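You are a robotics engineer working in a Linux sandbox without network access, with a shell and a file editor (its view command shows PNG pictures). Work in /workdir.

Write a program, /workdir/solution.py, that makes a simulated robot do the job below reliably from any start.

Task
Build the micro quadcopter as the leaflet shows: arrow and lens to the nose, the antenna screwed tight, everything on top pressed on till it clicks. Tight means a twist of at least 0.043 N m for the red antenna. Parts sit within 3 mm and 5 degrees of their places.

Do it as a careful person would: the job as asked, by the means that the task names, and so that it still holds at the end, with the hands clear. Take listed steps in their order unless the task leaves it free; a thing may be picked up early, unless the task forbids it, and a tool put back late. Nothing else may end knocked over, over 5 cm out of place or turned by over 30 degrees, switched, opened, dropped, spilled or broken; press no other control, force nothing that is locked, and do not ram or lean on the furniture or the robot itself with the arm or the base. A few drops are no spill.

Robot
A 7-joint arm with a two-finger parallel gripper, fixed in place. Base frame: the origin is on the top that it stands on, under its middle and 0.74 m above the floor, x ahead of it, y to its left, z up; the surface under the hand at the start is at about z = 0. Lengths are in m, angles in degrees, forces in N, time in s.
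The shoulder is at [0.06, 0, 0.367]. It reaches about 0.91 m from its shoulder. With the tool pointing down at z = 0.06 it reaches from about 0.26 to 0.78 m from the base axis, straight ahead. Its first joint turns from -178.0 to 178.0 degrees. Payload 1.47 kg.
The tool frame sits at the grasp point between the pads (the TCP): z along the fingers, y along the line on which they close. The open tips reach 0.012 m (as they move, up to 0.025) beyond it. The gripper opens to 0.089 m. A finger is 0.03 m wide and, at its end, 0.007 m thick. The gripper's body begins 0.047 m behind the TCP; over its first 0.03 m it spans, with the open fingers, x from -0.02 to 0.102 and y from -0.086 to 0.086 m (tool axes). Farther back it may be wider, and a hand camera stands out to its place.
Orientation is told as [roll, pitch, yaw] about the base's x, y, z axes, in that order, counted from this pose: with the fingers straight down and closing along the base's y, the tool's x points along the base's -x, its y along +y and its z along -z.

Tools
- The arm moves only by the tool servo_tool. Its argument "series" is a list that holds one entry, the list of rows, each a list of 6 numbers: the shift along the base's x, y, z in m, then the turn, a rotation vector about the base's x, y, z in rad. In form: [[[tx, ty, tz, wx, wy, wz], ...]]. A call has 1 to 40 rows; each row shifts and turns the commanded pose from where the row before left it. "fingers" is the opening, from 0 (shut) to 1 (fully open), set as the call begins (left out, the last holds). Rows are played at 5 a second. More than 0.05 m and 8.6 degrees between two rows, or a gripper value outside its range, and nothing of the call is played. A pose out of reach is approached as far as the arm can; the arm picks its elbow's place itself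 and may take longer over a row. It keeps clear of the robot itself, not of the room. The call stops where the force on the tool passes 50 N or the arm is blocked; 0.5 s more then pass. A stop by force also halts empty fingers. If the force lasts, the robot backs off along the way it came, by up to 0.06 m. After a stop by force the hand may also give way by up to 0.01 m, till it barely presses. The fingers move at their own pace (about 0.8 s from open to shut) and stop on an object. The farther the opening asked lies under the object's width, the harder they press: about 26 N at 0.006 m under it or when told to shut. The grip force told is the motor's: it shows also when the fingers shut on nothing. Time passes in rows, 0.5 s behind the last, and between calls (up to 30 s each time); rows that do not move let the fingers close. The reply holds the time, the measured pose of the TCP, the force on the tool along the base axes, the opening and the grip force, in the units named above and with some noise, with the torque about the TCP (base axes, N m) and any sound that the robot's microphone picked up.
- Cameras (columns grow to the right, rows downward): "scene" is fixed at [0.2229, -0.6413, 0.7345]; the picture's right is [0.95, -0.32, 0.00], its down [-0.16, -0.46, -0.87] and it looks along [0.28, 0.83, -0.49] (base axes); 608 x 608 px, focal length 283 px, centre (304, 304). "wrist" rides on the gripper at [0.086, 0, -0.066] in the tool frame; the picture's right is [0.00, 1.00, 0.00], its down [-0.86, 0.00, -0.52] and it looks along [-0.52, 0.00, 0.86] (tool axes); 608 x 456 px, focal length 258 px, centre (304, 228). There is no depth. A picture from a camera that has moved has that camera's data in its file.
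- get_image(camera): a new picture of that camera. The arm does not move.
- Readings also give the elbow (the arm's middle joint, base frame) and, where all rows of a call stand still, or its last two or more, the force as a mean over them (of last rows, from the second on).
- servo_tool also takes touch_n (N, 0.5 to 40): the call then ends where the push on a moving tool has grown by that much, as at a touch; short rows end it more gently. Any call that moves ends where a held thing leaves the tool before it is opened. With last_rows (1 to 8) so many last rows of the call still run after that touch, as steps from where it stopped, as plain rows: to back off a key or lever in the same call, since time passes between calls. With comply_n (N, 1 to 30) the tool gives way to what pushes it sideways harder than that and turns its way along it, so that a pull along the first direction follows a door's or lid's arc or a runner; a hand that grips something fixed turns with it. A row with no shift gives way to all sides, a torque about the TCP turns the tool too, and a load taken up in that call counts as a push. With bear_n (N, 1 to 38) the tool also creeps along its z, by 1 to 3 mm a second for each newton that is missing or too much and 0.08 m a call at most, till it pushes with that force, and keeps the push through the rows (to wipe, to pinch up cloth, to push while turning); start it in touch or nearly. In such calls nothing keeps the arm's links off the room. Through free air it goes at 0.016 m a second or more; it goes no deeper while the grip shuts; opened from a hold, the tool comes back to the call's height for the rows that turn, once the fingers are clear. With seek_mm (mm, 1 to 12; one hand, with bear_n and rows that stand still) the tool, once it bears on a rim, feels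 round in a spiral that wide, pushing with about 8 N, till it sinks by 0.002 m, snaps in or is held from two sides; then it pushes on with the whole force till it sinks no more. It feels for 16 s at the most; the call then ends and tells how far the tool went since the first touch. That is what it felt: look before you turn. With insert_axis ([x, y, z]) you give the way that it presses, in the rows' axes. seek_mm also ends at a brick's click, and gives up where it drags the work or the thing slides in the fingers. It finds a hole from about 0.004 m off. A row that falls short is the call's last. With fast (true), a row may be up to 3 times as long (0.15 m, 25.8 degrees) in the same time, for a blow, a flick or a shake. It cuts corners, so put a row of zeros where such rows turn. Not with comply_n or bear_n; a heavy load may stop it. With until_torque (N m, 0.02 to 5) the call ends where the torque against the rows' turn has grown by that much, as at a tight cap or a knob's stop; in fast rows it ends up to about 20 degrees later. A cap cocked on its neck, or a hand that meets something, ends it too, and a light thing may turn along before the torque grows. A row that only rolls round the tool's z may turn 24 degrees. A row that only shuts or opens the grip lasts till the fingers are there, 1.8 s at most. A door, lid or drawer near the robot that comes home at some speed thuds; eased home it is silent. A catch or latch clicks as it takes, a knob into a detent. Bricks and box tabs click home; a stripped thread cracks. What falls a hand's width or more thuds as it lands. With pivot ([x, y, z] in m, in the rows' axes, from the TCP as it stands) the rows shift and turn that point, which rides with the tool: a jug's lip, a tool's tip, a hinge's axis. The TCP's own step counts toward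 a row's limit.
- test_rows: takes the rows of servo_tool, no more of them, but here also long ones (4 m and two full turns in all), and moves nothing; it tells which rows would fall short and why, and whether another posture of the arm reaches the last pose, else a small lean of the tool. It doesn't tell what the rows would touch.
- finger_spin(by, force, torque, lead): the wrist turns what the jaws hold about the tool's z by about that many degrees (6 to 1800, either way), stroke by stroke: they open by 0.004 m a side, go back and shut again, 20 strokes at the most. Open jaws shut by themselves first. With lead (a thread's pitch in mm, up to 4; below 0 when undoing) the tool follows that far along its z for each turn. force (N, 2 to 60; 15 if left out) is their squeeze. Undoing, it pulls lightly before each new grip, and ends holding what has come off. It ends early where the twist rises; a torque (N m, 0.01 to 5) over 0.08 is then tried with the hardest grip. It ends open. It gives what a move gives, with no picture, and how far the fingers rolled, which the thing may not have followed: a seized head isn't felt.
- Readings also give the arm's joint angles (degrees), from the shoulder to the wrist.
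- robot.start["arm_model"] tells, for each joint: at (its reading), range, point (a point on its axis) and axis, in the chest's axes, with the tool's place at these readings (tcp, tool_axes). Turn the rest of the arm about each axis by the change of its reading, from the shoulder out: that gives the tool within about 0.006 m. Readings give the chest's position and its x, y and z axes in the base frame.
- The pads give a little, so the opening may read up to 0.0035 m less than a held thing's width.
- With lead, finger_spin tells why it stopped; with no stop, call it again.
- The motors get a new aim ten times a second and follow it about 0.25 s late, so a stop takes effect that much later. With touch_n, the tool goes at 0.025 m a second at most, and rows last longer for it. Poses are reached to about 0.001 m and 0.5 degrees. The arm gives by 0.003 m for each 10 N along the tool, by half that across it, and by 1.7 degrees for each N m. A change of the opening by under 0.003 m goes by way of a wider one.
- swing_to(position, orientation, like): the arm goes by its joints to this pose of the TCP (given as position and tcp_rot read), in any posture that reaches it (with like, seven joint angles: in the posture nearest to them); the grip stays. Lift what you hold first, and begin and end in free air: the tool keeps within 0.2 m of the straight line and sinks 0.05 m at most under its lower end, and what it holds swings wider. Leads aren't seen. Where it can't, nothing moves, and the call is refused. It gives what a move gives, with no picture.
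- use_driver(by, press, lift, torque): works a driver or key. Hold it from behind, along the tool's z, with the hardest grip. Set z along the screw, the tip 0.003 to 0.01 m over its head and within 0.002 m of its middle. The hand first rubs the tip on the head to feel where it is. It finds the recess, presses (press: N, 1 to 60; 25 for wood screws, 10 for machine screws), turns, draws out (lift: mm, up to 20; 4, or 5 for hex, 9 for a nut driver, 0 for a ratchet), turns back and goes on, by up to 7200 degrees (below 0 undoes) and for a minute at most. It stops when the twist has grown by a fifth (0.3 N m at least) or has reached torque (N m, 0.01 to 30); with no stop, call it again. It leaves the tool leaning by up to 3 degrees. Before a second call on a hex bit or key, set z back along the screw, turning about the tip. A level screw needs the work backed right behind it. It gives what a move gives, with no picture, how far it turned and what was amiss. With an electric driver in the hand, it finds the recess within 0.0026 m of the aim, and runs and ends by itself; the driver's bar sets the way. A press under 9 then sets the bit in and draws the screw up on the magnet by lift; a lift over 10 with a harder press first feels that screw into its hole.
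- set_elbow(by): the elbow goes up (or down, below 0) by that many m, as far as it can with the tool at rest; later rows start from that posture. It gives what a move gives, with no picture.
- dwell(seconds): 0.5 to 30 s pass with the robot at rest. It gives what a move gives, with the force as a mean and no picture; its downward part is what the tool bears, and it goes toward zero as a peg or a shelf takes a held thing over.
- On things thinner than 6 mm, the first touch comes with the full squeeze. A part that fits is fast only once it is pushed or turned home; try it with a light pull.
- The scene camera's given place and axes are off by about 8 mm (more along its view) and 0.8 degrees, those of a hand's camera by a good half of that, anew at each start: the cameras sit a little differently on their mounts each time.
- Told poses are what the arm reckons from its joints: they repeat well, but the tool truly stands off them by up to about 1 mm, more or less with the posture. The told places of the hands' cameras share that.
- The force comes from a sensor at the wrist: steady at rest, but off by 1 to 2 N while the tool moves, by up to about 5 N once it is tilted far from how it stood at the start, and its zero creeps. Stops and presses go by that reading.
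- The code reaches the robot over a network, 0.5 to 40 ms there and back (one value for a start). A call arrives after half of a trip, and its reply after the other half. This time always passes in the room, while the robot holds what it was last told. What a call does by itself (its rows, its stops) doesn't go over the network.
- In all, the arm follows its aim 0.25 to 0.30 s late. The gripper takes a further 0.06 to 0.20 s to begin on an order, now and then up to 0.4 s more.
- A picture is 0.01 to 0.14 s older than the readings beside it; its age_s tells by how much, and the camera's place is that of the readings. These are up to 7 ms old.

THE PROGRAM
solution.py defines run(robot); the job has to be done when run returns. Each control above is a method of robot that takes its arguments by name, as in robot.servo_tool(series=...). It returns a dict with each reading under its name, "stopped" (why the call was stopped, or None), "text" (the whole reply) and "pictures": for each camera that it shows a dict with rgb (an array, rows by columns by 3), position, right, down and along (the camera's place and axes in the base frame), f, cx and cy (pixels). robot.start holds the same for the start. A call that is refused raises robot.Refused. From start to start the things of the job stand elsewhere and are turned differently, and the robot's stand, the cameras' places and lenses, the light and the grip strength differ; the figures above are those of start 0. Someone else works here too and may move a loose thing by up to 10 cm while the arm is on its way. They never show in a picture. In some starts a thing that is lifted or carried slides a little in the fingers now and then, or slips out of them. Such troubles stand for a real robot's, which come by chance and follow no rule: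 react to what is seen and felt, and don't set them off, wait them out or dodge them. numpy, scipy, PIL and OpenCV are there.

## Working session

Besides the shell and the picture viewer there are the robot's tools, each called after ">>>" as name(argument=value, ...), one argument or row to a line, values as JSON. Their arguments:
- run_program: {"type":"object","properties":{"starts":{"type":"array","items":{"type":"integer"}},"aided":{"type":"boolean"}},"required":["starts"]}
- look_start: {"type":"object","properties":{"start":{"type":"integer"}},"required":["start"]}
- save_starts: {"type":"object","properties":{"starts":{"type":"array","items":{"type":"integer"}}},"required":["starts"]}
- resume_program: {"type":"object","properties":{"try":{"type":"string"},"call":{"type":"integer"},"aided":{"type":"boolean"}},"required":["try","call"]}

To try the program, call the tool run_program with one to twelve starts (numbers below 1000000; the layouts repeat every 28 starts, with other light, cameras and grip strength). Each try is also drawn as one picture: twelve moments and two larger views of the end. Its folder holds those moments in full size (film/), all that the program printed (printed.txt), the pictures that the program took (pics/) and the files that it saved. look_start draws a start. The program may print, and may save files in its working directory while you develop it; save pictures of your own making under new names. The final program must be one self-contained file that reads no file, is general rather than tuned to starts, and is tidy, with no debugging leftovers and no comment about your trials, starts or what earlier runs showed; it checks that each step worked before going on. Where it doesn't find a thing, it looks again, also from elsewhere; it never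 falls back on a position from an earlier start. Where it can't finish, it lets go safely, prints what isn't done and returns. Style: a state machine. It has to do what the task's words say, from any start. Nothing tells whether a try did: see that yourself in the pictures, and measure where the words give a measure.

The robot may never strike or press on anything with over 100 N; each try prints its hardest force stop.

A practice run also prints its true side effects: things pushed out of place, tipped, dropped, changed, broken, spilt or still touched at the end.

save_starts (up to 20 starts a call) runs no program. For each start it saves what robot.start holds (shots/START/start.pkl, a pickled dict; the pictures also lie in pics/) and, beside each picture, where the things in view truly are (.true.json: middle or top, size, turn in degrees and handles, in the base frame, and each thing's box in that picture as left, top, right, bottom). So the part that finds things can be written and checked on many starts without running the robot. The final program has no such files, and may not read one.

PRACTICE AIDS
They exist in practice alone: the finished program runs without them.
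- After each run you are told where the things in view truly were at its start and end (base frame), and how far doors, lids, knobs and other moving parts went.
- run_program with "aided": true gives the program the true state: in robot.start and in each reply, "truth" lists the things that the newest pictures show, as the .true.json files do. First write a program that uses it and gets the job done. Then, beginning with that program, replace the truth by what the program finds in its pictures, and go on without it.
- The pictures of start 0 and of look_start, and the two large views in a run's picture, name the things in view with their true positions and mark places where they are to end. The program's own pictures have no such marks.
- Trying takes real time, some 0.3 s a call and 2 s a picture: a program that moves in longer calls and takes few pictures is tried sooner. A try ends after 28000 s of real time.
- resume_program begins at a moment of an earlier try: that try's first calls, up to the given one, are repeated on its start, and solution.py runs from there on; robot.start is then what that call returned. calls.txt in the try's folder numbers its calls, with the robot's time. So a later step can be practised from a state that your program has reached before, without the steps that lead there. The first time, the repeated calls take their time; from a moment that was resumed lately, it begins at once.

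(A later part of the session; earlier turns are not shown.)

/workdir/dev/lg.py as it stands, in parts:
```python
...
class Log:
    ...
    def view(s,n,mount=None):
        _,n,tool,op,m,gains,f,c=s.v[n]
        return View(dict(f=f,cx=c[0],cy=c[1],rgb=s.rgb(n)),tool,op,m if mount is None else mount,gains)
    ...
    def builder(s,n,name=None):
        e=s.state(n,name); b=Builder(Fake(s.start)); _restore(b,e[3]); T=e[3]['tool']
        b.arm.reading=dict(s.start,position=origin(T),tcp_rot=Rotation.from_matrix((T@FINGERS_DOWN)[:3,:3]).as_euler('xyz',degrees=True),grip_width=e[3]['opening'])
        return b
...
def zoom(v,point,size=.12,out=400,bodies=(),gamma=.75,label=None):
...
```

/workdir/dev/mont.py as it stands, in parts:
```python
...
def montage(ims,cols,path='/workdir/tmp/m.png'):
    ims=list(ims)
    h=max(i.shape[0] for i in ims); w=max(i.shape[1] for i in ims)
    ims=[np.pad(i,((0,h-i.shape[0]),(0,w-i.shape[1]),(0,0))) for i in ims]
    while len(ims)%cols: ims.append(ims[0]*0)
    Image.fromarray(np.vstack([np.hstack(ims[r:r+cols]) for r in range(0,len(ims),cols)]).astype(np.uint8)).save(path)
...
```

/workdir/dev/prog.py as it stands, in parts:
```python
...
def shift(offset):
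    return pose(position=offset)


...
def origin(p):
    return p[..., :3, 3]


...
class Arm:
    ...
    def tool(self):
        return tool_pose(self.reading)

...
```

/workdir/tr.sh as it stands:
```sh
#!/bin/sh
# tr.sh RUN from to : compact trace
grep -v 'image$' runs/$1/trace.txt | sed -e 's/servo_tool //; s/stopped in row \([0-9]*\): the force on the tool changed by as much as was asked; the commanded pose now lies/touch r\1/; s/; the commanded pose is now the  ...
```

View /workdir/tmp/m.png

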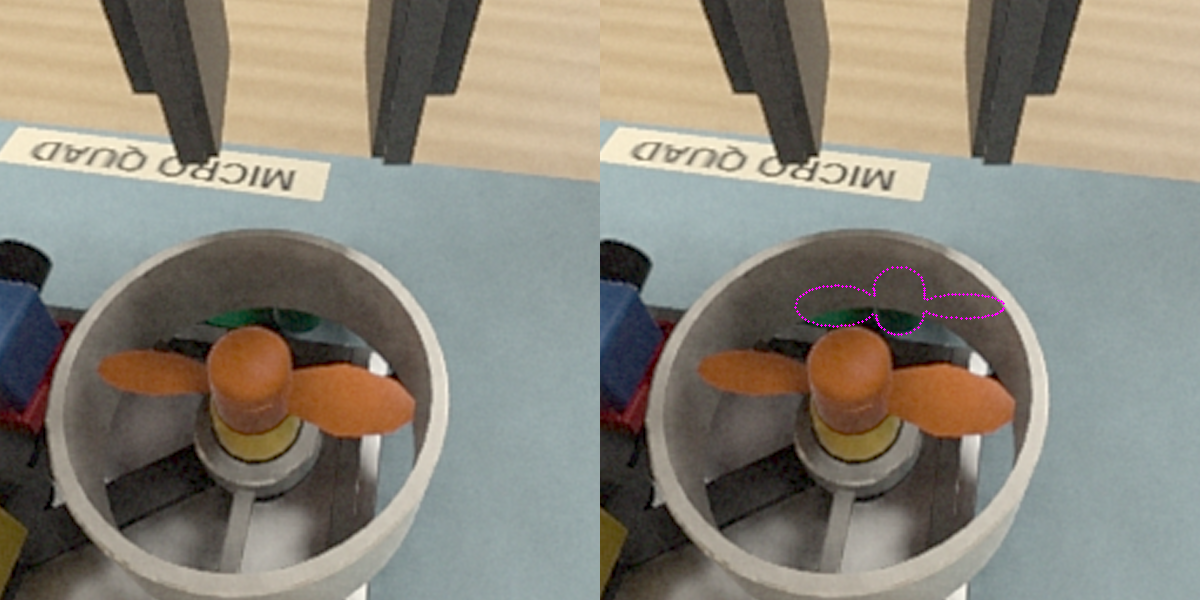

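```bash
cd /workdir && cat src/h_planner.py src/f_parts.py
```

```text
# ----------------------------------------------------------------------------------------- planner

SHOULDER = np.array([.06, 0, .367])
MOST_LEAN, MOST_SLANT, STANDOFF, RELEASE = 67, 42, .04, .007
DETOURS = [(0, 0, 0), (.025, 0, 0), (.05, 0, 0), (.05, 0, .5), (.08, 0, 0), (.08, 0, .7), (.05, .4, 0), (.12, 0, 0),
           (.12, 0, 1), (.12, .5, 1), (.2, .5, 1), (.3, .8, 1)]
SKEWS = [turn(axis, degrees) for axis in (X, Z) for degrees in (20, -20)]


class Setback(Exception):
    """Something went wrong that a fresh try may put right."""


def azimuth(points):
    return np.degrees(np.arctan2(points[..., 1], points[..., 0] - SHOULDER[0]))


def lean(tools):
    return angle_between(tools[..., :3, 2], -Z)


def yaw(tools):
    twist = tools @ FINGERS_DOWN
    return np.degrees(np.arctan2(twist[..., 1, 0] - twist[..., 0, 1], twist[..., 0, 0] + twist[..., 1, 1]))


def heading(tools):
    """How far the camera's side of the hand is turned from pointing away from the robot."""
    return (yaw(tools) - azimuth(origin(tools))) % 360 - 180


def strain(tools):
    return .6 * (lean(tools) / 40) ** 2 + .4 * (heading(tools) / 110) ** 2


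def blend(a, b, shares, uprightness):
    """Attitudes between those of two tool poses, which never turn the wrist through its stop."""
    ends = np.array([a, b])
    yaws = heading(ends) + 180 + azimuth(origin(ends))
    leans = Rotation.from_matrix((ends @ FINGERS_DOWN @ turn(Z, -yaws))[:, :3, :3]).as_rotvec()
    weights = np.c_[1 - shares, shares]
    leaning = Rotation.from_rotvec((1 - uprightness[:, None]) * weights @ leans)
    return pose(leaning.as_matrix()) @ turn(Z, weights @ yaws) @ FINGERS_DOWN


def slant_cost(kind, grips, _width):
    """For each grip, the cost of holding the hand aslant while the part is upright."""
    slant = lean(grips)
    return np.where(slant < (1 if kind.joint is Joint.THREAD else MOST_SLANT), (slant / 30) ** 2, np.inf)


def ways_down(kind, grips, width, most_tilt=180):
    """For each grip, the best way to put the part down: its cost, the tool's direction that is then up, and
    the part's direction that is up once it lies.

    Where the hand keeps a part from lying flat, it is let go on an edge from which it falls the right way.
    """
    corners, tips = kind.shape.corners[ConvexHull(kind.shape.corners).vertices], np.arange(0, 75, 5)
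    costs, ups, rests = np.full(len(grips), np.inf), np.zeros((len(grips), 3)), np.zeros((len(grips), 3))
    for rest, sense in product([r for r in kind.rests if angle_between(r, Z) <= most_tilt], (1, -1)):
        flat = rest @ grips[:, :3, :3]
        k = np.nonzero(abs(flat[:, 1]) < .45)[0]
        up = flat[k] @ turn(Y, sense * tips)[:, :3, :3]
        own_up = np.einsum('nij,tnj->tni', grips[k, :3, :3], up)
        lowest = (own_up @ corners.T).min(-1)
        rising = np.diff(kind.balance * own_up[..., 2] - lowest, axis=0, append=-np.inf) > 0
        falls_right = np.logical_and.accumulate(rising) | (tips == 0)[:, None]
        room = (up @ hand(width)[0].corners.T).min(-1) + (own_up * origin(grips[k])).sum(-1) - lowest
        leaning = angle_between(-up, Z)
        cost = angle_between(rest, Z) / 12 + tips[:, None] / 20 + (leaning / 50) ** 2 + 4 * ramp(-room, -.001, .015)
        cost[~falls_right | (leaning > MOST_LEAN) | (room < (0 if kind.joint is Joint.THREAD else -.015))] = np.inf
        best = cost.argmin(0), np.arange(len(k))
        better = cost[best] < costs[k]
        costs[k[better]], ups[k[better]], rests[k[better]] = cost[best][better], up[best][better], rest
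    return costs, ups, rests


def moving_cost(kind, grips, width):
    """For each grip, the cost of putting the part down elsewhere, if need be just as it hangs."""
    return np.minimum(ways_down(kind, grips, width)[0], 20)


@dataclass
class Grip:
    tool: np.ndarray      # in the part's frame, as the fingers begin to close
    held: np.ndarray      # the same, if they turn the part square
    width: float
    opening: float
    way: np.ndarray       # from the grip to where the open hand waits
    lift: np.ndarray      # from the grip to where the part is free
    direct: bool = False  # whether the part can go to its seat in this grip

    @property
    def askew(self):
        return apart(self.tool, self.held)[1] > 1


class Planner:
    """Chooses poses and ways for the hand in the room as it is now, apart from the part being handled."""

    def __init__(self, arm, room, handled=None):
        self.arm, self.room, self.handled = arm, room, handled
        self.obstacles = room.obstacles(but=handled)
        self.tree = KDTree(self.obstacles[:, :3])

    def reachable(self, tools, passing=False):
        """Whether the arm takes each pose with ease and with room for its wrist and forearm.

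        In passing it may come nearer to its stops, and is left to keep clear of its own stand.
        """
        joints, easy = self.arm.kinematics.solve(tools, Kinematics.PASSING if passing else Kinematics.EASY)
        easy &= abs(joints[:, 6] + heading(tools)) < 150
        _, points, axes = self.arm.kinematics.forward(joints)
        elbow, wrist, flange = points[:, 3], points[:, 5], points[:, 6]
        balls = np.stack([wrist + .03 * axes[:, 5], wrist - .03 * axes[:, 5], flange, flange - .07 * axes[:, 6],
                          .75 * wrist + .25 * elbow, (wrist + elbow) / 2], 1)
        gaps = [self.room.ground(balls), (self.room.backdrop if passing else self.room.furniture)(balls),
                self.tree.query(balls, distance_upper_bound=.06)[0]]
        return easy & (np.min(gaps, (0, 2)) > .054)

    @staticmethod
    def misses(shape, at, obstacles, margin):
        local = transform(inverse(at), obstacles[:, :3])
        near = ((local > shape.corners.min(0) - .015) & (local < shape.corners.max(0) + .015)).all(1)
        return not near.any() or (shape.distance(local[near]) - obstacles[near, 3]).min() > margin

    def clear(self, tool, opening, margin=0.):
        shape, points = hand(opening)
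        return (self.room.clearance(transform(tool, points)).min() > margin + .7 * MM
                and self.misses(shape, tool, self.obstacles, margin))

    def snags(self, cloud, way):
        """Whether a part would catch on another one when drawn out this way."""
        eye, covered = cloud.mean(0) + unit(way), np.zeros(len(cloud), bool)
        for shape, at in self.room.bodies(but=self.handled):
            points = transform(inverse(at), [eye, *cloud])
            if norm(points - shape.middle, axis=1).min() < shape.radius + .02:
                covered |= shape.cast(points[0], points[1:] - points[0])[1] < .997
        return covered.mean() > .04

    def way_up(self, tool, width, part, way_in):
        """A short straight way by which the closed hand can draw a part out, or None."""
        for way in (way_in, STANDOFF * Z):
            if not self.snags(part.cloud, way) and all(self.clear(shift(s * way) @ tool, width) for s in (.2, .5, 1)):
                return way
        return None

    def way_out(self, tool, opening, part, leaving=False):
        """A short straight way by which the open hand can come to a part or leave it, or None."""
        closing, cloud = tool[:3, 1], part.cloud
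        gap = hand(opening)[0].distance(transform(inverse(tool), cloud)).min() - .3 * MM if leaving else MM
        up, own = unit(Z - closing[2] * closing), np.c_[cloud, np.full(len(cloud), min(gap, MM))]
        for way in STANDOFF * np.array([up, -tool[:3, 2], *turn(closing, [35, -35])[:, :3, :3] @ up]):
            poses = shift(np.outer([0, .2, .5, 1], way)) @ tool
            if (all(self.clear(p, opening) and self.misses(hand(opening)[0], p, own, 0) for p in poses)
                    and self.room.furniture(cloud + way).min() > 2 * MM):
                return way
        return None

    def seat_for(self, step, grip, width, margin=0.):
        """Of the seats that are alike, one that the hand can take the part to, and the way out; or None."""
        if lean(grip) > (4 if step.kind.joint is Joint.THREAD else MOST_SLANT + 5):
            return None
        seats = self.room.frame @ step.seats
        for seat in seats[np.argsort(strain(seats @ grip))[:3]]:
            tools = shift(np.outer([0, .008, .018, .03], Z)) @ seat @ grip
            if all(self.clear(tool, width, margin) for tool in tools):
                way = self.way_out(shift(-margin * Z) @ tools[0], width + RELEASE, Item(step.kind, seat), margin < 0)
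                if way is not None and self.reachable(tools[:1], passing=margin < 0)[0]:
                    return inverse(self.room.frame) @ seat, way
        return None

    def worked_out(self, item, grip, held, width):
        """The whole plan for a grip, or None. The fingers must meet no other part, even if they close too far."""
        tool, own = item.pose @ grip, transform(inverse(held), item.kind.shape.cloud)
        if not (self.clear(tool, width) and hand(width + 3 * MM)[0].distance(own).min() >= 0
                and all(self.misses(hand(share * width)[0], tool, self.obstacles, 0) for share in (.8, .6))):
            return None
        for gap in (.016, .011, .007) if np.allclose(grip, held) else (.026, .018, .011):
            opening = min(width + gap, FULL_OPENING)
            way = self.way_out(tool, opening, item)
            if way is not None and self.reachable(shift([way, 1.5 * way]) @ tool, passing=True).all():
                lift = way if item in self.room.built else self.way_up(tool, width, item, way)
                return None if lift is None else Grip(grip, held, width, opening, way, lift)
        return None

    def grips(self, item, extra_cost, failed=(), nipping=False, askew=False):
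        """Yields the grips that the hand can take on a part, the cheapest first."""
        options = []
        for pinch, skew in product(item.kind.nips if nipping else item.kind.pinches, SKEWS if askew else [pose()]):
            tips = shift(fingertip(pinch.width) * Z)
            grips = pinch.tools @ tips @ skew @ inverse(tips)
            tools = item.pose @ grips
            k = np.nonzero(lean(tools) < MOST_LEAN)[0]
            k = k[self.room.clearance(transform(tools[k], hand(pinch.width)[0].corners)).min(1) > .7 * MM]
            costs = pinch.costs[k] + strain(tools[k]) + extra_cost(item.kind, pinch.tools[k], pinch.width)
            for other in failed if len(k) else []:
                costs += 1.5 * ramp(-apart(other, tools[k])[1], -45, -5)
            options += [(cost, grips[i], pinch.tools[i], pinch.width) for cost, i in zip(costs, k) if cost < np.inf]
        options.sort(key=lambda option: option[0])
        for first in range(0, len(options), 200):
            batch = [option[1:] for option in options[first:first + 200]]
            reachable = self.reachable(item.pose @ np.array([grip for grip, *_ in batch]))
            yield from filter(None, (self.worked_out(item, *option) for option in compress(batch, reachable)))

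    def righting_grips(self, item, failed=()):
        """Yields the grips in which a part can be put down upright, or at least nearer to that."""
        most_tilt = max(angle_between(item.pose[:3, 2], Z) - 45, 0)
        return self.grips(item, lambda *grips: ways_down(*grips, most_tilt)[0], failed)

    def grip_for(self, step, failed):
        """A grip that takes the handled part to the step's seat, else one to put it down better; or None."""
        item = self.handled
        for grip in islice(self.grips(item, slant_cost, failed), 150) if step else ():
            if self.seat_for(step, grip.tool, grip.width):
                return replace(grip, direct=True)
        moving = [self.grips(item, moving_cost, failed, nipping, askew) for askew, nipping in product((0, 1), (0, 1))]
        return next(chain(self.righting_grips(item, failed), *moving), None)

    def free_spots(self):
        """Open places on the board or in front of it, at an easy reach and off its edges, the best first."""
        local = np.vstack([grid(np.arange(-.24, .25, .02), np.arange(-.1, .07, .02), [0]),
                           grid(np.arange(-.3, .31, .02), [-.185], [0])])
        local = local[abs(local[:, :2]).max(1) > .11]
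        spots = transform(self.room.jig, local)
        spots[:, 2] = self.room.ground_height(spots)
        space = np.minimum(self.tree.query(spots)[0], self.room.furniture(spots + .07 * Z) - .03)
        reach = norm((spots - SHOULDER)[:, :2], axis=1)
        inset = (BOARD_HALF - abs(local[:, :2])).min(1)
        merit = np.minimum(space, .085) - .15 * np.maximum(abs(reach - .5) - .06, 0) + .02 * ramp(inset, .02, .08)
        order = np.argsort(-merit)
        return spots[order][space[order] > .04]

    def rests(self, grip, width):
        """Yields tool poses for putting the handled part down in the open, the way out, and how it then lies."""
        kind = self.handled.kind
        (cost,), (up,), (rest,) = ways_down(kind, grip[None], width)
        attitude = align(up, Z) if cost < np.inf else FINGERS_DOWN
        part = attitude @ inverse(grip)
        hands = np.vstack([hand(opening)[0].corners for opening in (width, width + 2 * RELEASE)])
        lowest = min(transform(part, kind.shape.corners)[:, 2].min(), transform(attitude, hands)[:, 2].min() - MM)
        centred = shift([*-origin(part @ shift(kind.shape.middle))[:2], -lowest]) @ attitude
        lying = (align(part[:3, :3] @ rest, Z) if cost < np.inf else pose()) @ pose(part[:3, :3])
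        lying = lying @ shift(-kind.shape.middle)
        lying = shift(-transform(lying, kind.shape.corners)[:, 2].min() * Z) @ lying
        for spot in self.free_spots()[:40]:
            places = shift(spot) @ turn(Z, np.arange(0, 360, 20))
            places = places[self.reachable(places @ centred)]
            for place in places[np.argsort(strain(places @ centred))]:
                tool = place @ centred
                way = self.way_out(tool, width + 2 * RELEASE, Item(kind, tool @ inverse(grip)), leaving=True)
                if way is not None:
                    yield tool, way, Item(kind, place @ lying)

    def rest_for(self, grip, width):
        """The tool's pose for putting the handled part down so that it can be righted, and the way out."""
        first = None
        for tool, way, lying in islice(self.rests(grip, width), 0, 120, 3):
            if lying.pose[2, 2] > .9 or len(list(islice(self.righting_grips(lying), 4))) == 4:
                return tool, way
            first = first or (tool, way)
        if first is None:
            raise Setback(f'no room to put the {self.handled.kind.name} down')
        return first

    def viewpoints(self, target, distance, earlier):
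        """Yields tool poses that put target in the middle of the picture, unlike the earlier views."""
        mount = self.arm.mount
        outward = np.cross(unit((target - SHOULDER) * (1, 1, 0)), Z)
        attitudes = turn(outward, [0, 20, 35, -20])[:, None] @ turn(Z, np.arange(0, 360, 15)) @ FINGERS_DOWN
        backs = shift(-origin(mount @ shift(np.outer([1, 1.35], distance * Z))))
        tools = (shift(target) @ attitudes.reshape(-1, 1, 4, 4) @ backs).reshape(-1, 4, 4)
        eyes = origin(tools @ mount)
        costs = strain(tools) + np.resize([0, 1], len(tools)) + 2 * ramp(angle_between(eyes - target, Z), 35, 60)
        costs += .002 * abs(heading(tools) - heading(self.arm.tool))
        unlike = [angle_between(eyes - target, origin(view.camera) - target) for view in earlier]
        costs += 2 * ramp(np.min(unlike, axis=0, initial=55), 55, 10)
        marks = target + .012 * directions(8) * (1, 1, .3)
        for shape, at in self.room.screens(target, but=self.handled) if self.handled else []:
            costs += [3 * (shape.cast(eye, transform(inverse(at), marks) - eye)[1] < 1).mean()
                      for eye in transform(inverse(at), eyes)]
        order = np.argsort(costs)
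        for k in order[self.reachable(tools[order])]:
            if self.room.in_sight(eyes[k], target) and self.clear(tools[k], FULL_OPENING, .008):
                yield tools[k]

    def detour(self, start, goal, lift, inward, righting):
        """Poses that lead up, across and down, with the gap to keep at each.

        The way rises by lift, bends toward the frame by the share inward, and rights the hand by that share.
        """
        low = max(start[2, 3], goal[2, 3])
        a, b, middle = (np.r_[origin(p)[:2], max(low, min(low + lift, .36))] for p in (start, goal, self.room.frame))
        a, b = (p + .06 * inward * unit(middle - p) for p in (a, b))
        via = (a + b) / 2 * (1 - inward) + middle * inward
        turning = abs(heading(goal) - heading(start)) + abs(azimuth(b) - azimuth(a)) + lean(goal) + lean(start)
        across = 2 + 2 * int(max((norm(via - a) + norm(b - via)) / .036, turning / 8))
        up, down = (2 + 2 * int(norm(q - origin(p)) / .03) for p, q in ((start, a), (goal, b)))
        stages = np.cumsum([0, up, across // 2, across // 2, down])
        along = partial(np.interp, np.arange(stages[-1] + 1), stages)
        points = np.transpose([along(axis) for axis in zip(origin(start), a, via, b, origin(goal))])
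        poses = shift(points) @ blend(start, goal, along([0, 0, .5, 1, 1]), righting * along([0, 1, 1, 1, 0]))
        return poses, np.where(along([0, 1, 1, 1, 0]) < 1, -MM, .005)

    def route(self, goal, opening, hold=None):
        """A low way from the tool to goal that clears everything, also with a part held at hold; or None."""
        start = self.arm.tool
        for detour in DETOURS:
            poses, gaps = (column[1:] for column in self.detour(start, goal, *detour))
            if all(self.clear(p, opening, gap) and self.clears_part(p, hold, gap) for p, gap in zip(poses, gaps)):
                way = poses[1::2]
                if (self.reachable(way[1:], passing=True).all()
                        and not self.arm.objection(way[::-(len(way) // 30 + 1)][::-1])):
                    return list(way)
        return None

    def clears_part(self, tool, hold, margin):
        if hold is None:
            return True
        shape, at = self.handled.kind.shape, tool @ hold
        return (self.room.clearance(transform(at, shape.corners)).min() > margin
                and self.misses(shape, at, self.obstacles, margin))


# ------------------------------------------------------------------------------------------- parts

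MATCH = .4


class Pinch:
    """The ways to close the fingers along an axis on one point of a part (mm), the tips up to depth past it."""

    def __init__(self, axes, point, width, depth, cost=0.):
        self.width = width * MM
        side, sink = grid([0, -6, 6, -10, 10, -12.5, 12.5], np.unique([2, depth / 2 + 1, depth])).T
        pads = shift(np.c_[side * MM, 0 * side, sink * MM - fingertip(self.width)])
        aims = [shift(np.multiply(point, MM)) @ align(Y, axis) @ turn(Y, np.arange(0, 360, 10)) for axis in axes]
        self.tools = (np.concatenate(aims)[:, None] @ pads).reshape(-1, 4, 4)
        self.costs = np.resize(cost + .8 * (side / 12) ** 2 + .2 * (depth - sink), len(self.tools))


def level_axes(step):
    return turn(Z, np.arange(0, 360, step))[:, :3, 0]


class Joint(Enum):
    """How a part is held on the build."""
    PINS = auto()
    CATCH = auto()
    THREAD = auto()


@dataclass(eq=False)
class Kind:
    name: str
    shape: Shape
    colour: str       # the colour to look for
    pinches: list
    rests: list       # its own directions that may point up while it lies flat
    spins: range      # turns about its own z to try in a search
    symmetry: int     # how many turns about its own z leave it the same
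    lead: float       # how far above its seat it first meets the build
    balance: float    # the height of its centre of mass
    joint: Joint = Joint.CATCH
    push: float = 22  # the most that it may be pressed with (N)
    rim: float = 0    # the radius of its rim, if it is a ring
    nips: tuple = ()  # pinches that are only good for drawing it out of a corner

    @property
    def alike(self):
        return turn(Z, np.arange(self.symmetry) * 360 / self.symmetry)

    def in_doubt(self, fits):
        """Whether the best of the fits is weak, or has a close rival in another attitude."""
        (best, top), rivals = fits[0], fits[1:]
        return top < MATCH + .1 or any(score > top - .06 and apart(best @ self.alike, rival)[1].min() > 25
                                       for rival, score in rivals)


def controller_kind():
    pinches = [Pinch(level_axes(90), (0, 0, 4), 32.6, 2.5),
               *[Pinch([X, -X], (0, y, 4), 32.6, 2.5, cost=1) for y in (-9, 9)],
               *[Pinch([Y, -Y], (x, 0, 4), 32.6, 2.5, cost=1) for x in (-9, 9)]]
    return Kind('flight controller', Shape(controller_shape()), 'circuit', pinches, rests=[Z, -Z],
                spins=range(0, 90, 30), symmetry=1, lead=.0096, balance=.0062, joint=Joint.PINS, push=10)


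def camera_kind():
    pinches = [Pinch([X, -X], (0, 0, 12), 18.6, 5),
               Pinch([Y, -Y], (0, -5, 12.3), 26.5, 5, cost=1),
               Pinch([Z, -Z], (0, 0, 9.6), 19.2, 5, cost=1)]
    return Kind('camera', Shape(camera_shape()), 'blue', pinches, rests=[Z, -Z, X, -X, -Y],
                spins=range(0, 90, 30), symmetry=1, lead=.005, balance=.0098)


def cover_kind():
    pinches = [Pinch([X, -X], (0, 0, 15), 38.4, 8),
               Pinch([Y, -Y], (0, 0, 20.5), 62.8, 6, cost=1),
               *[Pinch([X, -X], (0, y, 16), 38.4, 2, cost=1.5) for y in (-14, 14)]]
    return Kind('cover', Shape(cover_shape()), 'yellow', pinches, rests=[Z, -Z, X, -X],
                spins=range(0, 180, 30), symmetry=2, lead=.013, balance=.015)


def battery_kind():
    pinches = [Pinch([X, -X], (0, 0, 13), 16.6, 5),
               Pinch([Y, -Y], (0, 0, 11), 57.2, 5, cost=.7),
               Pinch([Z, -Z], (0, 0, 9.6), 19.2, 5, cost=1)]
    return Kind('battery', Shape(battery_shape()), 'purple', pinches, rests=[Z, -Z, X, -X],
                spins=range(0, 180, 30), symmetry=1, lead=.006, balance=.0096, push=5)


def antenna_kind():
    return Kind('antenna', Shape(antenna_shape()), 'red', [Pinch(level_axes(15), (0, 0, 50), 17.4, 7)], rests=[Z],
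                spins=range(1), symmetry=24, lead=.007, balance=.04, joint=Joint.THREAD)


def duct_kind():
    return Kind('duct', Shape(duct_shape()), 'shaded', [Pinch(level_axes(15), (0, 0, 16), 58, 8)], rests=[Z, -Z],
                spins=range(0, 120, 30), symmetry=3, lead=.021, balance=.0095, rim=.028)


def propeller_kind(colour, sense):
    pinches = [Pinch([Y, -Y], (0, 0, 7.5), 11.4, 4),
               Pinch([Y, -Y], (0, 0, 3.5), 11.4, 2, cost=1),
               Pinch(level_axes(60)[[1, 2, 4, 5]], (0, 0, 10.2), 11.4, 2, cost=2.5),
               Pinch([X, -X], (0, 0, 3.6), 49.2, 4, cost=3),
               Pinch([Z, -Z], (0, 0, 6.2), 12.5, 3, cost=3),
               Pinch(level_axes(30)[[0, 1, 5, 6, 7, 11]], (0, 0, 10.4), 11.4, 2, cost=5)]
    nips = []
    for along, across, through in np.swapaxes(turn(Z, [0, 180]) @ turn(X, sense * BLADE_PITCH), 1, 2)[:, :3, :3]:
        nips += [Pinch([through, -through], 18 * along + 3.6 * Z, 1, 6),
                 Pinch([across, -across], 19 * along + 3.6 * Z, 9.2, 5, cost=1),
                 Pinch([through, -through], 22 * along + 3.6 * Z, 1, 2, cost=2)]
    return Kind(f'{colour} propeller', Shape(propeller_shape(colour, sense)), colour, pinches, rests=[Z, -Z, Y, -Y],
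                spins=range(0, 180, 30), symmetry=2, lead=.007, balance=.0055, nips=tuple(nips))


@lru_cache
def leaflet_steps():
    """The leaflet's steps in order: what goes on, and its seat on the frame (mm)."""
    duct, orange, green = duct_kind(), propeller_kind('orange', 1), propeller_kind('green', -1)
    steps = [(controller_kind(), (0, 0, 11)),
             (camera_kind(), (0, -46.5, 11)),
             (cover_kind(), (0, 0, 11)),
             (battery_kind(), (0, 0, 30.5)),
             (antenna_kind(), (0, 47, 16)),
             *[(duct, (x, y, 11)) for x, y in MOTORS],
             *[(orange if x * y > 0 else green, (x, y, 25.3)) for x, y in MOTORS]]
    return [Step(kind, shift(np.multiply(seat, MM))) for kind, seat in steps]


@dataclass(eq=False)
class Step:
    kind: Kind
    seat: np.ndarray

    @property
    def seats(self):
        return self.seat @ self.kind.alike


@dataclass(eq=False)
class Item:
    """A part where it was last seen, with how well it matched and whether that was from near by."""
    kind: Kind
    pose: np.ndarray
    score: float = 1
    near: bool = True
    trouble: float = 0

    @property
    def centre(self):
        return origin(self.pose @ shift(self.kind.shape.middle))

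    @property
    def cloud(self):
        return transform(self.pose, self.kind.shape.cloud)

    def encircles(self, other):
        return not other.kind.rim and norm(other.centre - self.centre) < self.kind.rim
```

```bash
cd /workdir && grep -n "duct" runs/035_start89/trace.txt | grep "==" | head -30; grep -n "on_seat" runs/035_start89/trace.txt
```

```text
230:== inspect #187 t=349.2 tries=0 built=5 duct (315.8,341.6,18.0) tilt 0.0 yaw 55.9 score 0.82
239:== grip #199 t=370.6 tries=0 built=5 duct (316.1,341.2,18.8) tilt 0.2 yaw 56.4 score 0.79
250:== seat #208 t=382.9 tries=0 built=5 duct (316.1,341.2,18.8) tilt 0.2 yaw 56.4 score 0.79
261:== check #216 t=395.0 tries=0 built=5 duct (375.6,237.7,38.1) tilt 0.0 yaw 0.1 score 0.79
265:== inspect #217 t=395.0 tries=0 built=6 duct (305.5,137.3,16.9) tilt 34.8 yaw 28.8 score 0.80
274:== grip #229 t=416.7 tries=0 built=6 duct (305.7,137.3,16.4) tilt 34.7 yaw -0.5 score 0.76
285:== seat #238 t=428.3 tries=0 built=6 duct (305.6,137.1,16.4) tilt 34.5 yaw -0.2 score 0.76
296:== check #246 t=443.2 tries=0 built=6 duct (375.1,321.4,38.1) tilt 0.2 yaw 120.2 score 0.76
300:== inspect #247 t=443.2 tries=0 built=7 duct (184.8,204.7,18.0) tilt 0.0 yaw 1.1 score 0.75
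307:== grip #256 t=459.0 tries=0 built=7 duct (185.2,205.4,18.6) tilt 0.2 yaw 0.2 score 0.81
318:== seat #265 t=470.5 tries=0 built=7 duct (185.1,205.4,18.7) tilt 0.2 yaw -0.1 score 0.81
328:== check #272 t=483.1 tries=0 built=7 duct (475.9,237.8,38.0) tilt 0.1 yaw 0.1 score 0.81
332:== inspect #273 t=483.1 tries=0 built=8 duct (410.5,80.8,0.0) tilt 0.0 yaw 116.9 score 0.65
342:== grip #286 t=503.1 tries=0 built=8 duct (410.0,81.3,0.0) tilt 0.0 yaw 54.0 score 0.70
353:== seat #295 t=515.4 tries=0 built=8 duct (409.9,81.3,0.0) tilt 0.0 yaw 54.2 score 0.70
364:== check #303 t=532.2 tries=0 built=8 duct (475.6,321.9,37.5) tilt 0.2 yaw -119.9 score 0.70
85:  on_seat True clicked=False score 0.64 off (-0.2,0.1,-0.4) tilt 0.3 yaw -0.1
121:  on_seat True clicked=True score 0.72 off (0.2,0.0,0.9) tilt 0.2 yaw -1.1
153:  on_seat True clicked=True score 0.74 off (-0.4,0.2,0.6) tilt 0.3 yaw 0.1
187:  on_seat True clicked=True score 0.83 off (0.1,0.0,0.7) tilt 0.2 yaw -0.6
228:  on_seat True clicked=True score 0.73 off (-0.6,0.2,0.2) tilt 0.6 yaw -0.2
263:  on_seat True clicked=True score 0.74 off (-0.1,-0.1,0.7) tilt 0.1 yaw 0.3
298:  on_seat True clicked=True score 0.76 off (-0.0,0.3,1.0) tilt 0.3 yaw 1.8
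330:  on_seat True clicked=True score 0.72 off (0.2,-0.2,1.1) tilt 0.2 yaw -0.1
366:  on_seat True clicked=True score 0.77 off (0.1,0.1,1.0) tilt 0.1 yaw -0.1
399:  on_seat True clicked=True score 0.72 off (0.0,-0.4,-0.0) tilt 0.5 yaw 0.0
439:  on_seat True clicked=True score 0.71 off (0.0,0.3,0.4) tilt 0.7 yaw -0.1
473:  on_seat True clicked=True score 0.70 off (-0.0,0.1,0.2) tilt 0.1 yaw 0.5
507:  on_seat True clicked=True score 0.82 off (0.1,0.0,0.1) tilt 0.3 yaw 0.5
```

```bash
cd /workdir && export OMP_NUM_THREADS=1 OPENBLAS_NUM_THREADS=1 && cat src/b_models.py && sed -n 1,312p src/a_geometry.py | sed -n '95,312p'
```

```text
# ------------------------------------------------------------------------------------------ models
# A part's origin is the middle of its underside. The frame's nose is at -y, its tail at +y.

MOTORS = grid([-50, 50], [-42, 42])
BLADE_PITCH = 23


def jig_shape():
    """The rim of the frame's nest, and the pin on the board."""
    rim = mirrored(box(63.5, 68, -65, 65, 0, 8)) + mirrored(box(-68, 68, 60.5, 65, 0, 8), Y)
    return painted('black', *rim, cylinder(4, -8, 0, (-123, 112)))


def frame_shape():
    under, deck = 8.6, 11.1
    solids = painted('black', plate(17.9, 30.4, 5, under, deck), plate(11.9, 58, 4, under, deck))
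    for motor in MOTORS:
        root = np.sign(motor) * (8, 12.2)
        side = unit(motor - root)[::-1] * (3.7, -3.7)
        arm = prism([root + side, root - side, motor - side, motor + side], under, deck)
        pad, leg = cylinder(10.3, under, deck, motor), cylinder(6.7, 0, 17.4, motor)
        bell, shaft = cylinder(6.7, 17.4, 25.3, motor), cylinder(1.2, 25.3, 32.2, motor, 6)
        pin = cylinder(.8, deck, 20.6, np.sign(motor) * 12.75, 6)
        solids += painted('black', arm, pad, leg) + painted('yellow', bell) + painted('white', shaft, pin)
    cradle = mirrored(box(9.9, 11.1, -10.2, 10.2, deck, 15.8)) + mirrored(box(-11.1, 11.1, 9, 10.2, deck, 15.8), Y)
    posts = mirrored(cylinder(2, deck, 24, (0, 24.5), 8), Y)
    stud = cylinder(3, 17.5, 22.1, (0, 47), 12), cylinder(3.9, deck, 17.5, (0, 47), 12)
    return (solids + painted('red', *[wall - 46.4 * Y for wall in cradle]) + painted('white', *posts)
            + painted('yellow', *stud))


def controller_shape():
    grommets = [cylinder(3, 0, 7.3, at, 12) for at in grid([-12.8, 12.8], [-12.8, 12.8])]
    chip, plugs = box(-7.9, 7.9, -7.9, 7.9, 5, 13.6), mirrored(box(11.6, 15.8, -3.8, 3.8, 5, 7.9))
    arrow = prism([(-6.5, 5.3), (6.5, 5.3), (0, -7.5)], 13.6, 13.8)
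    return (painted('circuit', plate(16.3, 16.3, 3, 3, 5)) + painted('blue', *grommets) + painted('black', chip)
            + painted('white', arrow, *plugs))


def camera_shape():
    lens = cylinder(5.4, -18.2, -8.3, (0, 12.3))[:, [0, 2, 1]]
    return painted('blue', bevelled(9.3, 8.3, 19.2, .7)) + painted('black', lens)


def cover_shape():
    roof = box(-19.2, 19.2, -20.5, 20.5, 17.8, 19.5), box(-10.9, 10.9, -31.4, 31.4, 17.8, 19.5)
    skirts, rails = mirrored(box(17.8, 19.2, -19.8, 19.8, 4.1, 17.8)), mirrored(box(9.2, 10.9, -20, 20, 19.5, 25.2))
    legs = mirrored(cylinder(4.4, 0, 17.8, (0, 24.6), 12), Y)
    stops = mirrored(box(-5.7, 5.7, 29.8, 31.4, 19.5, 23.2), Y)
    return painted('yellow', *roof, *skirts, *rails, *legs, *stops)


def battery_shape():
    return painted('purple', bevelled(8.3, 28.6, 19.2, 1.3)) + painted('label', box(-5.4, 5.4, -13, 22.8, 19.2, 19.3))


def antenna_shape():
    head, stem = lathe([(7.8, 41.1), (8.7, 42), (8.7, 58.3), (7.8, 59.2)]), cylinder(1.6, 11, 41.1, sides=8)
    nut = cylinder(5, 0, 8.5, sides=12), cylinder(3.6, 8.5, 11, sides=12)
    return painted('red', head) + painted('black', stem) + painted('yellow', *nut)


def duct_shape():
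    wall, collar = tube(26.8, 29, 0, 21.8, 24), tube(7.8, 10.6, 0, 5.8, 12)
    spokes = transform(turn(Z, [0, 120, 240]), box(-1.3, 1.3, 10.1, 27.3, 0, 2.4))
    return painted('shaded', *wall, *collar, *spokes)


def propeller_shape(colour, sense):
    hub, bore = lathe([(5.7, 0), (5.7, 11.2), (3.9, 12.5)]), cylinder(1.8, -.1, 0, sides=8)
    blade = transform(turn(X, sense * BLADE_PITCH), prism(circle(1, 16) * (9.6, 4.8), -.3, .3)) + (15, 0, 3.6)
    return painted(colour, hub, blade, blade * (-1, -1, 1)) + painted('black', bore)
    ring, around = np.sqrt(1 - height ** 2), k * np.pi * (3 - np.sqrt(5))
    return np.c_[ring * np.cos(around), ring * np.sin(around), height]


def grid(*axes):
    return np.stack(np.meshgrid(*axes, indexing='ij'), -1).reshape(-1, len(axes))


def ramp(value, low, high):
    return np.clip((value - low) / (high - low), 0, 1)


def box_distance(points, low, high):
    """Signed distance from points to an axis-parallel box."""
    beyond = np.maximum(np.asarray(low) - points, points - np.asarray(high))
    return norm(np.maximum(beyond, 0), axis=-1) + np.minimum(beyond.max(-1), 0)


# ----------------------------------------------------------------------------------------- colours

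CHROMA = {'yellow': (.54, .54), 'orange': (.69, .24), 'red': (.69, 0), 'purple': (0, -.35),
          'blue': (-.36, -.29), 'green': (-.44, .34), 'circuit': (-.13, .19), 'white': (.05, .04),
          'board': (-.14, 0), 'wood': (.29, .19)}
COLOURS = [*CHROMA, 'black', 'label', 'shaded']   # the last is white that takes a tint from around it
NOTHING = -1


@lru_cache
def colour_table():
    """For each colour and each coarse RGB value, how far that value is of this colour (0 to 1)."""
    rgb = grid(*[np.arange(2, 256, 4, dtype=np.float32)] * 3)
    red, green, blue = rgb.T
    level = rgb.max(1)
    chroma = np.c_[red - (green + blue) / 2, .866 * (green - blue)] / (level[:, None] + 10)
    table = []
    for name, own in CHROMA.items():
        share = np.ones(len(rgb))
        for rival, other in CHROMA.items():
            if rival != name and (name, rival) not in (('green', 'circuit'), ('blue', 'board')):
                way = np.subtract(own, other)
                share = np.minimum(share, (chroma - other) @ way / (way @ way))
        if name == 'blue':
            share = np.minimum(share, -chroma[:, 1] / .26)
        table.append(ramp(share, .1, .7) * (ramp(level, 35, 65) if name == 'white' else 1))
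    warmth, cast = chroma[:, 0], abs(chroma[:, 1] - .04 - chroma[:, 0] / 2)
    shaded = ramp(warmth, -.1, -.03) * ramp(warmth, .28, .2) * ramp(cast, .14, .07) * ramp(level, 22, 38)
    return np.array(table + [ramp(level, 85, 50), ramp(chroma[:, 1], -.13, -.04), shaded], np.float32)


def likeness(rgb, colour):
    index = np.clip(rgb, 0, 255).astype(np.int32) >> 2
    return colour_table()[colour, (index[..., 0] << 12) + (index[..., 1] << 6) + index[..., 2]]


# ------------------------------------------------------------------------------------------ solids

def prism(outline, z0, z1):
    return np.array([(x, y, z) for z in (z0, z1) for x, y in outline], float)


def box(x0, x1, y0, y1, z0, z1):
    return prism([(x0, y0), (x1, y0), (x1, y1), (x0, y1)], z0, z1)


def circle(radius, sides):
    around = np.arange(sides) * 2 * np.pi / sides
    return np.c_[np.cos(around), np.sin(around)] * radius * 2 / (1 + np.cos(np.pi / sides))


def lathe(profile, at=(0, 0), sides=16):
    return np.array([(x, y, z) for radius, z in profile for x, y in circle(radius, sides) + at])


def cylinder(radius, z0, z1, at=(0, 0), sides=16):
    return lathe([(radius, z0), (radius, z1)], at, sides)


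def tube(inner, outer, z0, z1, sides):
    a, b = circle(inner, sides), circle(outer, sides)
    return [prism([a[k - 1], a[k], b[k - 1], b[k]], z0, z1) for k in range(sides)]


def plate(half_x, half_y, corner, z0, z1):
    centres = grid([corner - half_x, half_x - corner], [corner - half_y, half_y - corner])
    return prism([c + p for c in centres for p in circle(corner, 12)], z0, z1)


def bevelled(half_x, half_y, height, bevel):
    return np.vstack([box(i - half_x, half_x - i, j - half_y, half_y - j, k, height - k)
                      for i, j, k in bevel * (1 - np.eye(3))])


def mirrored(solid, axis=X):
    return [solid, solid * (1 - 2 * axis)]


def painted(colour, *solids):
    return [(colour, solid) for solid in solids]


class Shape:
    """A body made of coloured convex solids, each given by its corners in mm."""
    SIGHTS = directions(150)
    SKETCH = 64

    def __init__(self, solids):
        self.colours = np.array([COLOURS.index(colour) for colour, _ in solids] + [NOTHING])
        self.hulls = [ConvexHull(corners * MM) for _, corners in solids]
        self.corners = np.vstack([hull.points[hull.vertices] for hull in self.hulls])
        self.middle = (self.corners.min(0) + self.corners.max(0)) / 2
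        self.radius = norm(self.corners - self.middle, axis=1).max()
        faces = [hull.equations[np.unique(hull.equations.round(6), axis=0, return_index=True)[1]]
                 for hull in self.hulls]
        self.planes = np.vstack(faces).astype(np.float32)
        self.first_plane = np.cumsum([0] + [len(f) for f in faces[:-1]])
        self.sketches = {}

    def distance(self, points):
        """A lower bound of each point's distance from the body, below zero inside it."""
        heights = self.planes[:, :3] @ points.T.astype(np.float32) + self.planes[:, 3:]
        return np.maximum.reduceat(heights, self.first_plane).min(0)

    def cast(self, eye, rays):
        """The solid that each ray meets first (-1 for none), and after how many ray lengths."""
        slope = rays.astype(np.float32) @ self.planes[:, :3].T
        height = (self.planes[:, :3] @ eye + self.planes[:, 3]).astype(np.float32)
        reach = -height / np.where(slope == 0, 1e-12, slope)
        enter = np.maximum.reduceat(np.where(slope < 0, reach, -1), self.first_plane, axis=1)
        leave = np.minimum.reduceat(np.where(slope < 0, np.inf, reach), self.first_plane, axis=1)
        enter = np.where((enter < leave) & (enter > 0), enter, np.inf)
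        depth = enter.min(1)
        return np.where(np.isfinite(depth), enter.argmin(1), -1), depth

    @cached_property
    def edges(self):
        """Points along all edges, shuffled: place, direction, both face normals and the solid."""
        rows, chance = [], np.random.default_rng(0)
        for index, hull in enumerate(self.hulls):
            face, corner = np.nonzero(hull.neighbors > np.arange(len(hull.simplices))[:, None])
            a, b = (hull.points[hull.simplices[face, (corner + k) % 3]] for k in (1, 2))
            left, right = hull.equations[face, :3], hull.equations[hull.neighbors[face, corner], :3]
            count = (norm(b - a, axis=1) / MM + chance.random(len(a))).astype(int)
            count[((left * right).sum(1) > .9999) | (self.colours[index] == COLOURS.index('label'))] = 0
            k = np.repeat(np.arange(len(a)), count)
            along = (np.arange(len(k)) - (np.cumsum(count) - count)[k] + .5) / count[k]
            rows.append(np.c_[a[k] + along[:, None] * (b - a)[k], unit(b - a)[k], left[k], right[k],
                              np.full(len(k), index)])
        rows = chance.permutation(np.vstack(rows))
        return (*np.split(rows[:, :12], 4, axis=1), rows[:, 12].astype(int))

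    @cached_property
    def surface(self):
        """Points on the outer faces, shuffled: place, normal and the solid."""
        rows, chance = [], np.random.default_rng(0)
        for index, hull in enumerate(self.hulls):
            a, b, c = np.swapaxes(hull.points[hull.simplices], 0, 1)
            area = norm(np.cross(b - a, c - a), axis=1)
            k = chance.choice(len(a), int(hull.area / (1.5 * MM) ** 2) + 1, p=area / area.sum())
            u, v = np.sort(chance.random((2, len(k), 1)), axis=0)
            rows.append(np.c_[a[k] * u + b[k] * (v - u) + c[k] * (1 - v), hull.equations[k, :3],
                              np.full(len(k), index)])
        rows = chance.permutation(np.vstack(rows))
        rows = rows[self.distance(rows[:, :3] + rows[:, 3:6] * .05 * MM) > 0]
        return rows[:, :3], rows[:, 3:6], rows[:, 6].astype(int)

    @cached_property
    def cloud(self):
        """Points that cover the body about 2.5 mm apart, to test it against other bodies."""
        points = np.vstack([self.corners, self.edges[0], self.surface[0]])
        return points[np.unique((points / (2.5 * MM)).round(), axis=0, return_index=True)[1]]

    def patch(self, colour):
        place, _, solid = self.surface
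        return place[self.colours[solid] == COLOURS.index(colour)]

    def balanced(self, solids, count):
        """Picks among points on the given solids so that small patches of colour are not lost."""
        colours = self.colours[solids]
        rank = np.zeros(len(colours))
        for colour in np.unique(colours):
            total = (colours == colour).sum()
            rank[colours == colour] = np.arange(total) / np.sqrt(total)
        return np.argsort(rank)[:count]

    def outline(self, eye, count):
        """Edges seen from eye. A row: place, normal across the sight, colours inside and outside."""
        place, direction, left, right, solid = self.edges
        rays = place - eye
        facing = ((left * rays).sum(1) < 0).astype(int) + ((right * rays).sum(1) < 0)
        crease = (facing == 2) & ((left * right).sum(1) < .3)
        k = np.nonzero(((facing == 1) | crease) & (abs((direction * unit(rays)).sum(1)) < .95))[0]
        k = k[self.balanced(solid[k], 3 * count)]
        normal = unit(np.cross(direction[k], rays[k]))
        normal *= np.where((normal * (left[k] + right[k])).sum(1) < 0, -1, 1)[:, None]
        probes = rays[k] + np.multiply.outer([-.15 * MM, -.7 * MM, .7 * MM], normal)
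        hit, depth = (a.reshape(3, -1) for a in self.cast(eye, probes.reshape(-1, 3)))
        inside, outside = self.colours[solid[k]], self.colours[hit[2]]
        stepped = (depth[2] - 1) * norm(rays[k], axis=1) > 3 * MM
        shown = np.where(crease[k], hit[2] == solid[k], (inside != outside) | stepped)
        shown &= (hit[0] == solid[k]) & (self.colours[hit[1]] == inside)
        return np.c_[place[k], normal, inside, outside][shown][:count]

    def patches(self, eye, count):
        """Surface seen from eye. A row: place and colour."""
        place, normal, solid = self.surface
        k = np.nonzero((normal * unit(eye - place)).sum(1) > np.modf(place.sum(1) * 1e5)[0] ** 2)[0]
        k = k[self.balanced(solid[k], 2 * count)]
        k = k[self.cast(eye, place[k] - eye)[0] == solid[k]][:count]
        return np.c_[place[k], self.colours[solid[k]]]

    def sketch(self, eyes):
        """Outlines and patches for many eyes at once, from the nearest of a fixed set of sights."""
        nearest = ((eyes - self.middle) @ self.SIGHTS.T).argmax(1)
        for k in set(nearest) - set(self.sketches):
            eye = self.middle + .18 * self.SIGHTS[k]
            self.sketches[k] = [np.resize(rows, (self.SKETCH, rows.shape[1])).astype(np.float32)
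                                for rows in (self.outline(eye, self.SKETCH), self.patches(eye, self.SKETCH))]
        return [np.array(rows) for rows in zip(*[self.sketches[k] for k in nearest])]
```

```bash
cd /workdir && export OMP_NUM_THREADS=1 OPENBLAS_NUM_THREADS=1 && ./tr.sh 035_start89 217 272 200 | grep -v "^  #" ; cat > tmp/m2.py <<'E'
import sys; sys.path.insert(0,'/workdir/dev')
from lg import *
L=Log(sys.argv[1]); a,b=map(int,sys.argv[2:4])
ims=[]
for n in [k for k in L.v if a<=k<=b]:
    v=L.view(n); B=L.builder(n-1)
    h=[e for e in L.e if e[0]=='hold' and e[1]==n]
    p=origin(v.tool@shift(.015*Z)) if h else B.item.centre
    ims.append(zoom(v,p,.09,400,label=str(n),gamma=.7))
montage(ims,cols=4)
E
python tmp/m2.py 035_start89 229 274
```

```text
== choose #217 t=395.0 tries=0 built=6 
== inspect #217 t=395.0 tries=0 built=6 duct (305.5,137.3,16.9) tilt 34.8 yaw 28.8 score 0.80
== grip #229 t=416.7 tries=0 built=6 duct (305.7,137.3,16.4) tilt 34.7 yaw -0.5 score 0.76
  grip_for 0.4s direct=True w=58.0 open=74.0 lean=26 slant=10 heading=35 at=[ 1.1  2.  29. ]
  confirm True (305.6,137.1,16.4) tilt 34.5 yaw -0.2
  hold moved 0.51 turned 2.2 score 0.76 part (315.1,131.2,54.9) tilt 34.0 yaw 1.8
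== seat #238 t=428.3 tries=0 built=6 duct (305.6,137.1,16.4) tilt 34.5 yaw -0.2 score 0.76
  hold moved 0.49 turned 0.6 score 0.77 part (375.6,321.3,70.5) tilt 0.5 yaw 120.3
  frame (425.5,280.0,26.0) tilt 0.0 yaw 0.2
  pressed clicked=True height 1.1
== check #246 t=443.2 tries=0 built=6 duct (375.1,321.4,38.1) tilt 0.2 yaw 120.2 score 0.76
  on_seat True clicked=True score 0.76 off (-0.0,0.3,1.0) tilt 0.3 yaw 1.8
== choose #247 t=443.2 tries=0 built=7 
== inspect #247 t=443.2 tries=0 built=7 duct (184.8,204.7,18.0) tilt 0.0 yaw 1.1 score 0.75
== grip #256 t=459.0 tries=0 built=7 duct (185.2,205.4,18.6) tilt 0.2 yaw 0.2 score 0.81
  grip_for 0.4s direct=True w=58.0 open=74.0 lean=10 slant=10 heading=-43 at=[ 2.2  0.6 29. ]
  confirm True (185.1,205.4,18.7) tilt 0.2 yaw -0.1
  hold moved 0.38 turned 0.5 score 0.84 part (184.8,205.6,59.4) tilt 0.6 yaw -0.4
== seat #265 t=470.5 tries=0 built=7 duct (185.1,205.4,18.7) tilt 0.2 yaw -0.1 score 0.81
  hold moved 0.08 turned 4.6 score 0.80 part (476.2,237.7,69.9) tilt 0.4 yaw 4.7
  frame (425.5,280.0,26.0) tilt 0.0 yaw 0.0
  pressed clicked=True height 1.0
== check #272 t=483.1 tries=0 built=7 duct (475.9,237.8,38.0) tilt 0.1 yaw 0.1 score 0.81
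  on_seat True clicked=True score 0.72 off (0.2,-0.2,1.1) tilt 0.2 yaw -0.1
```

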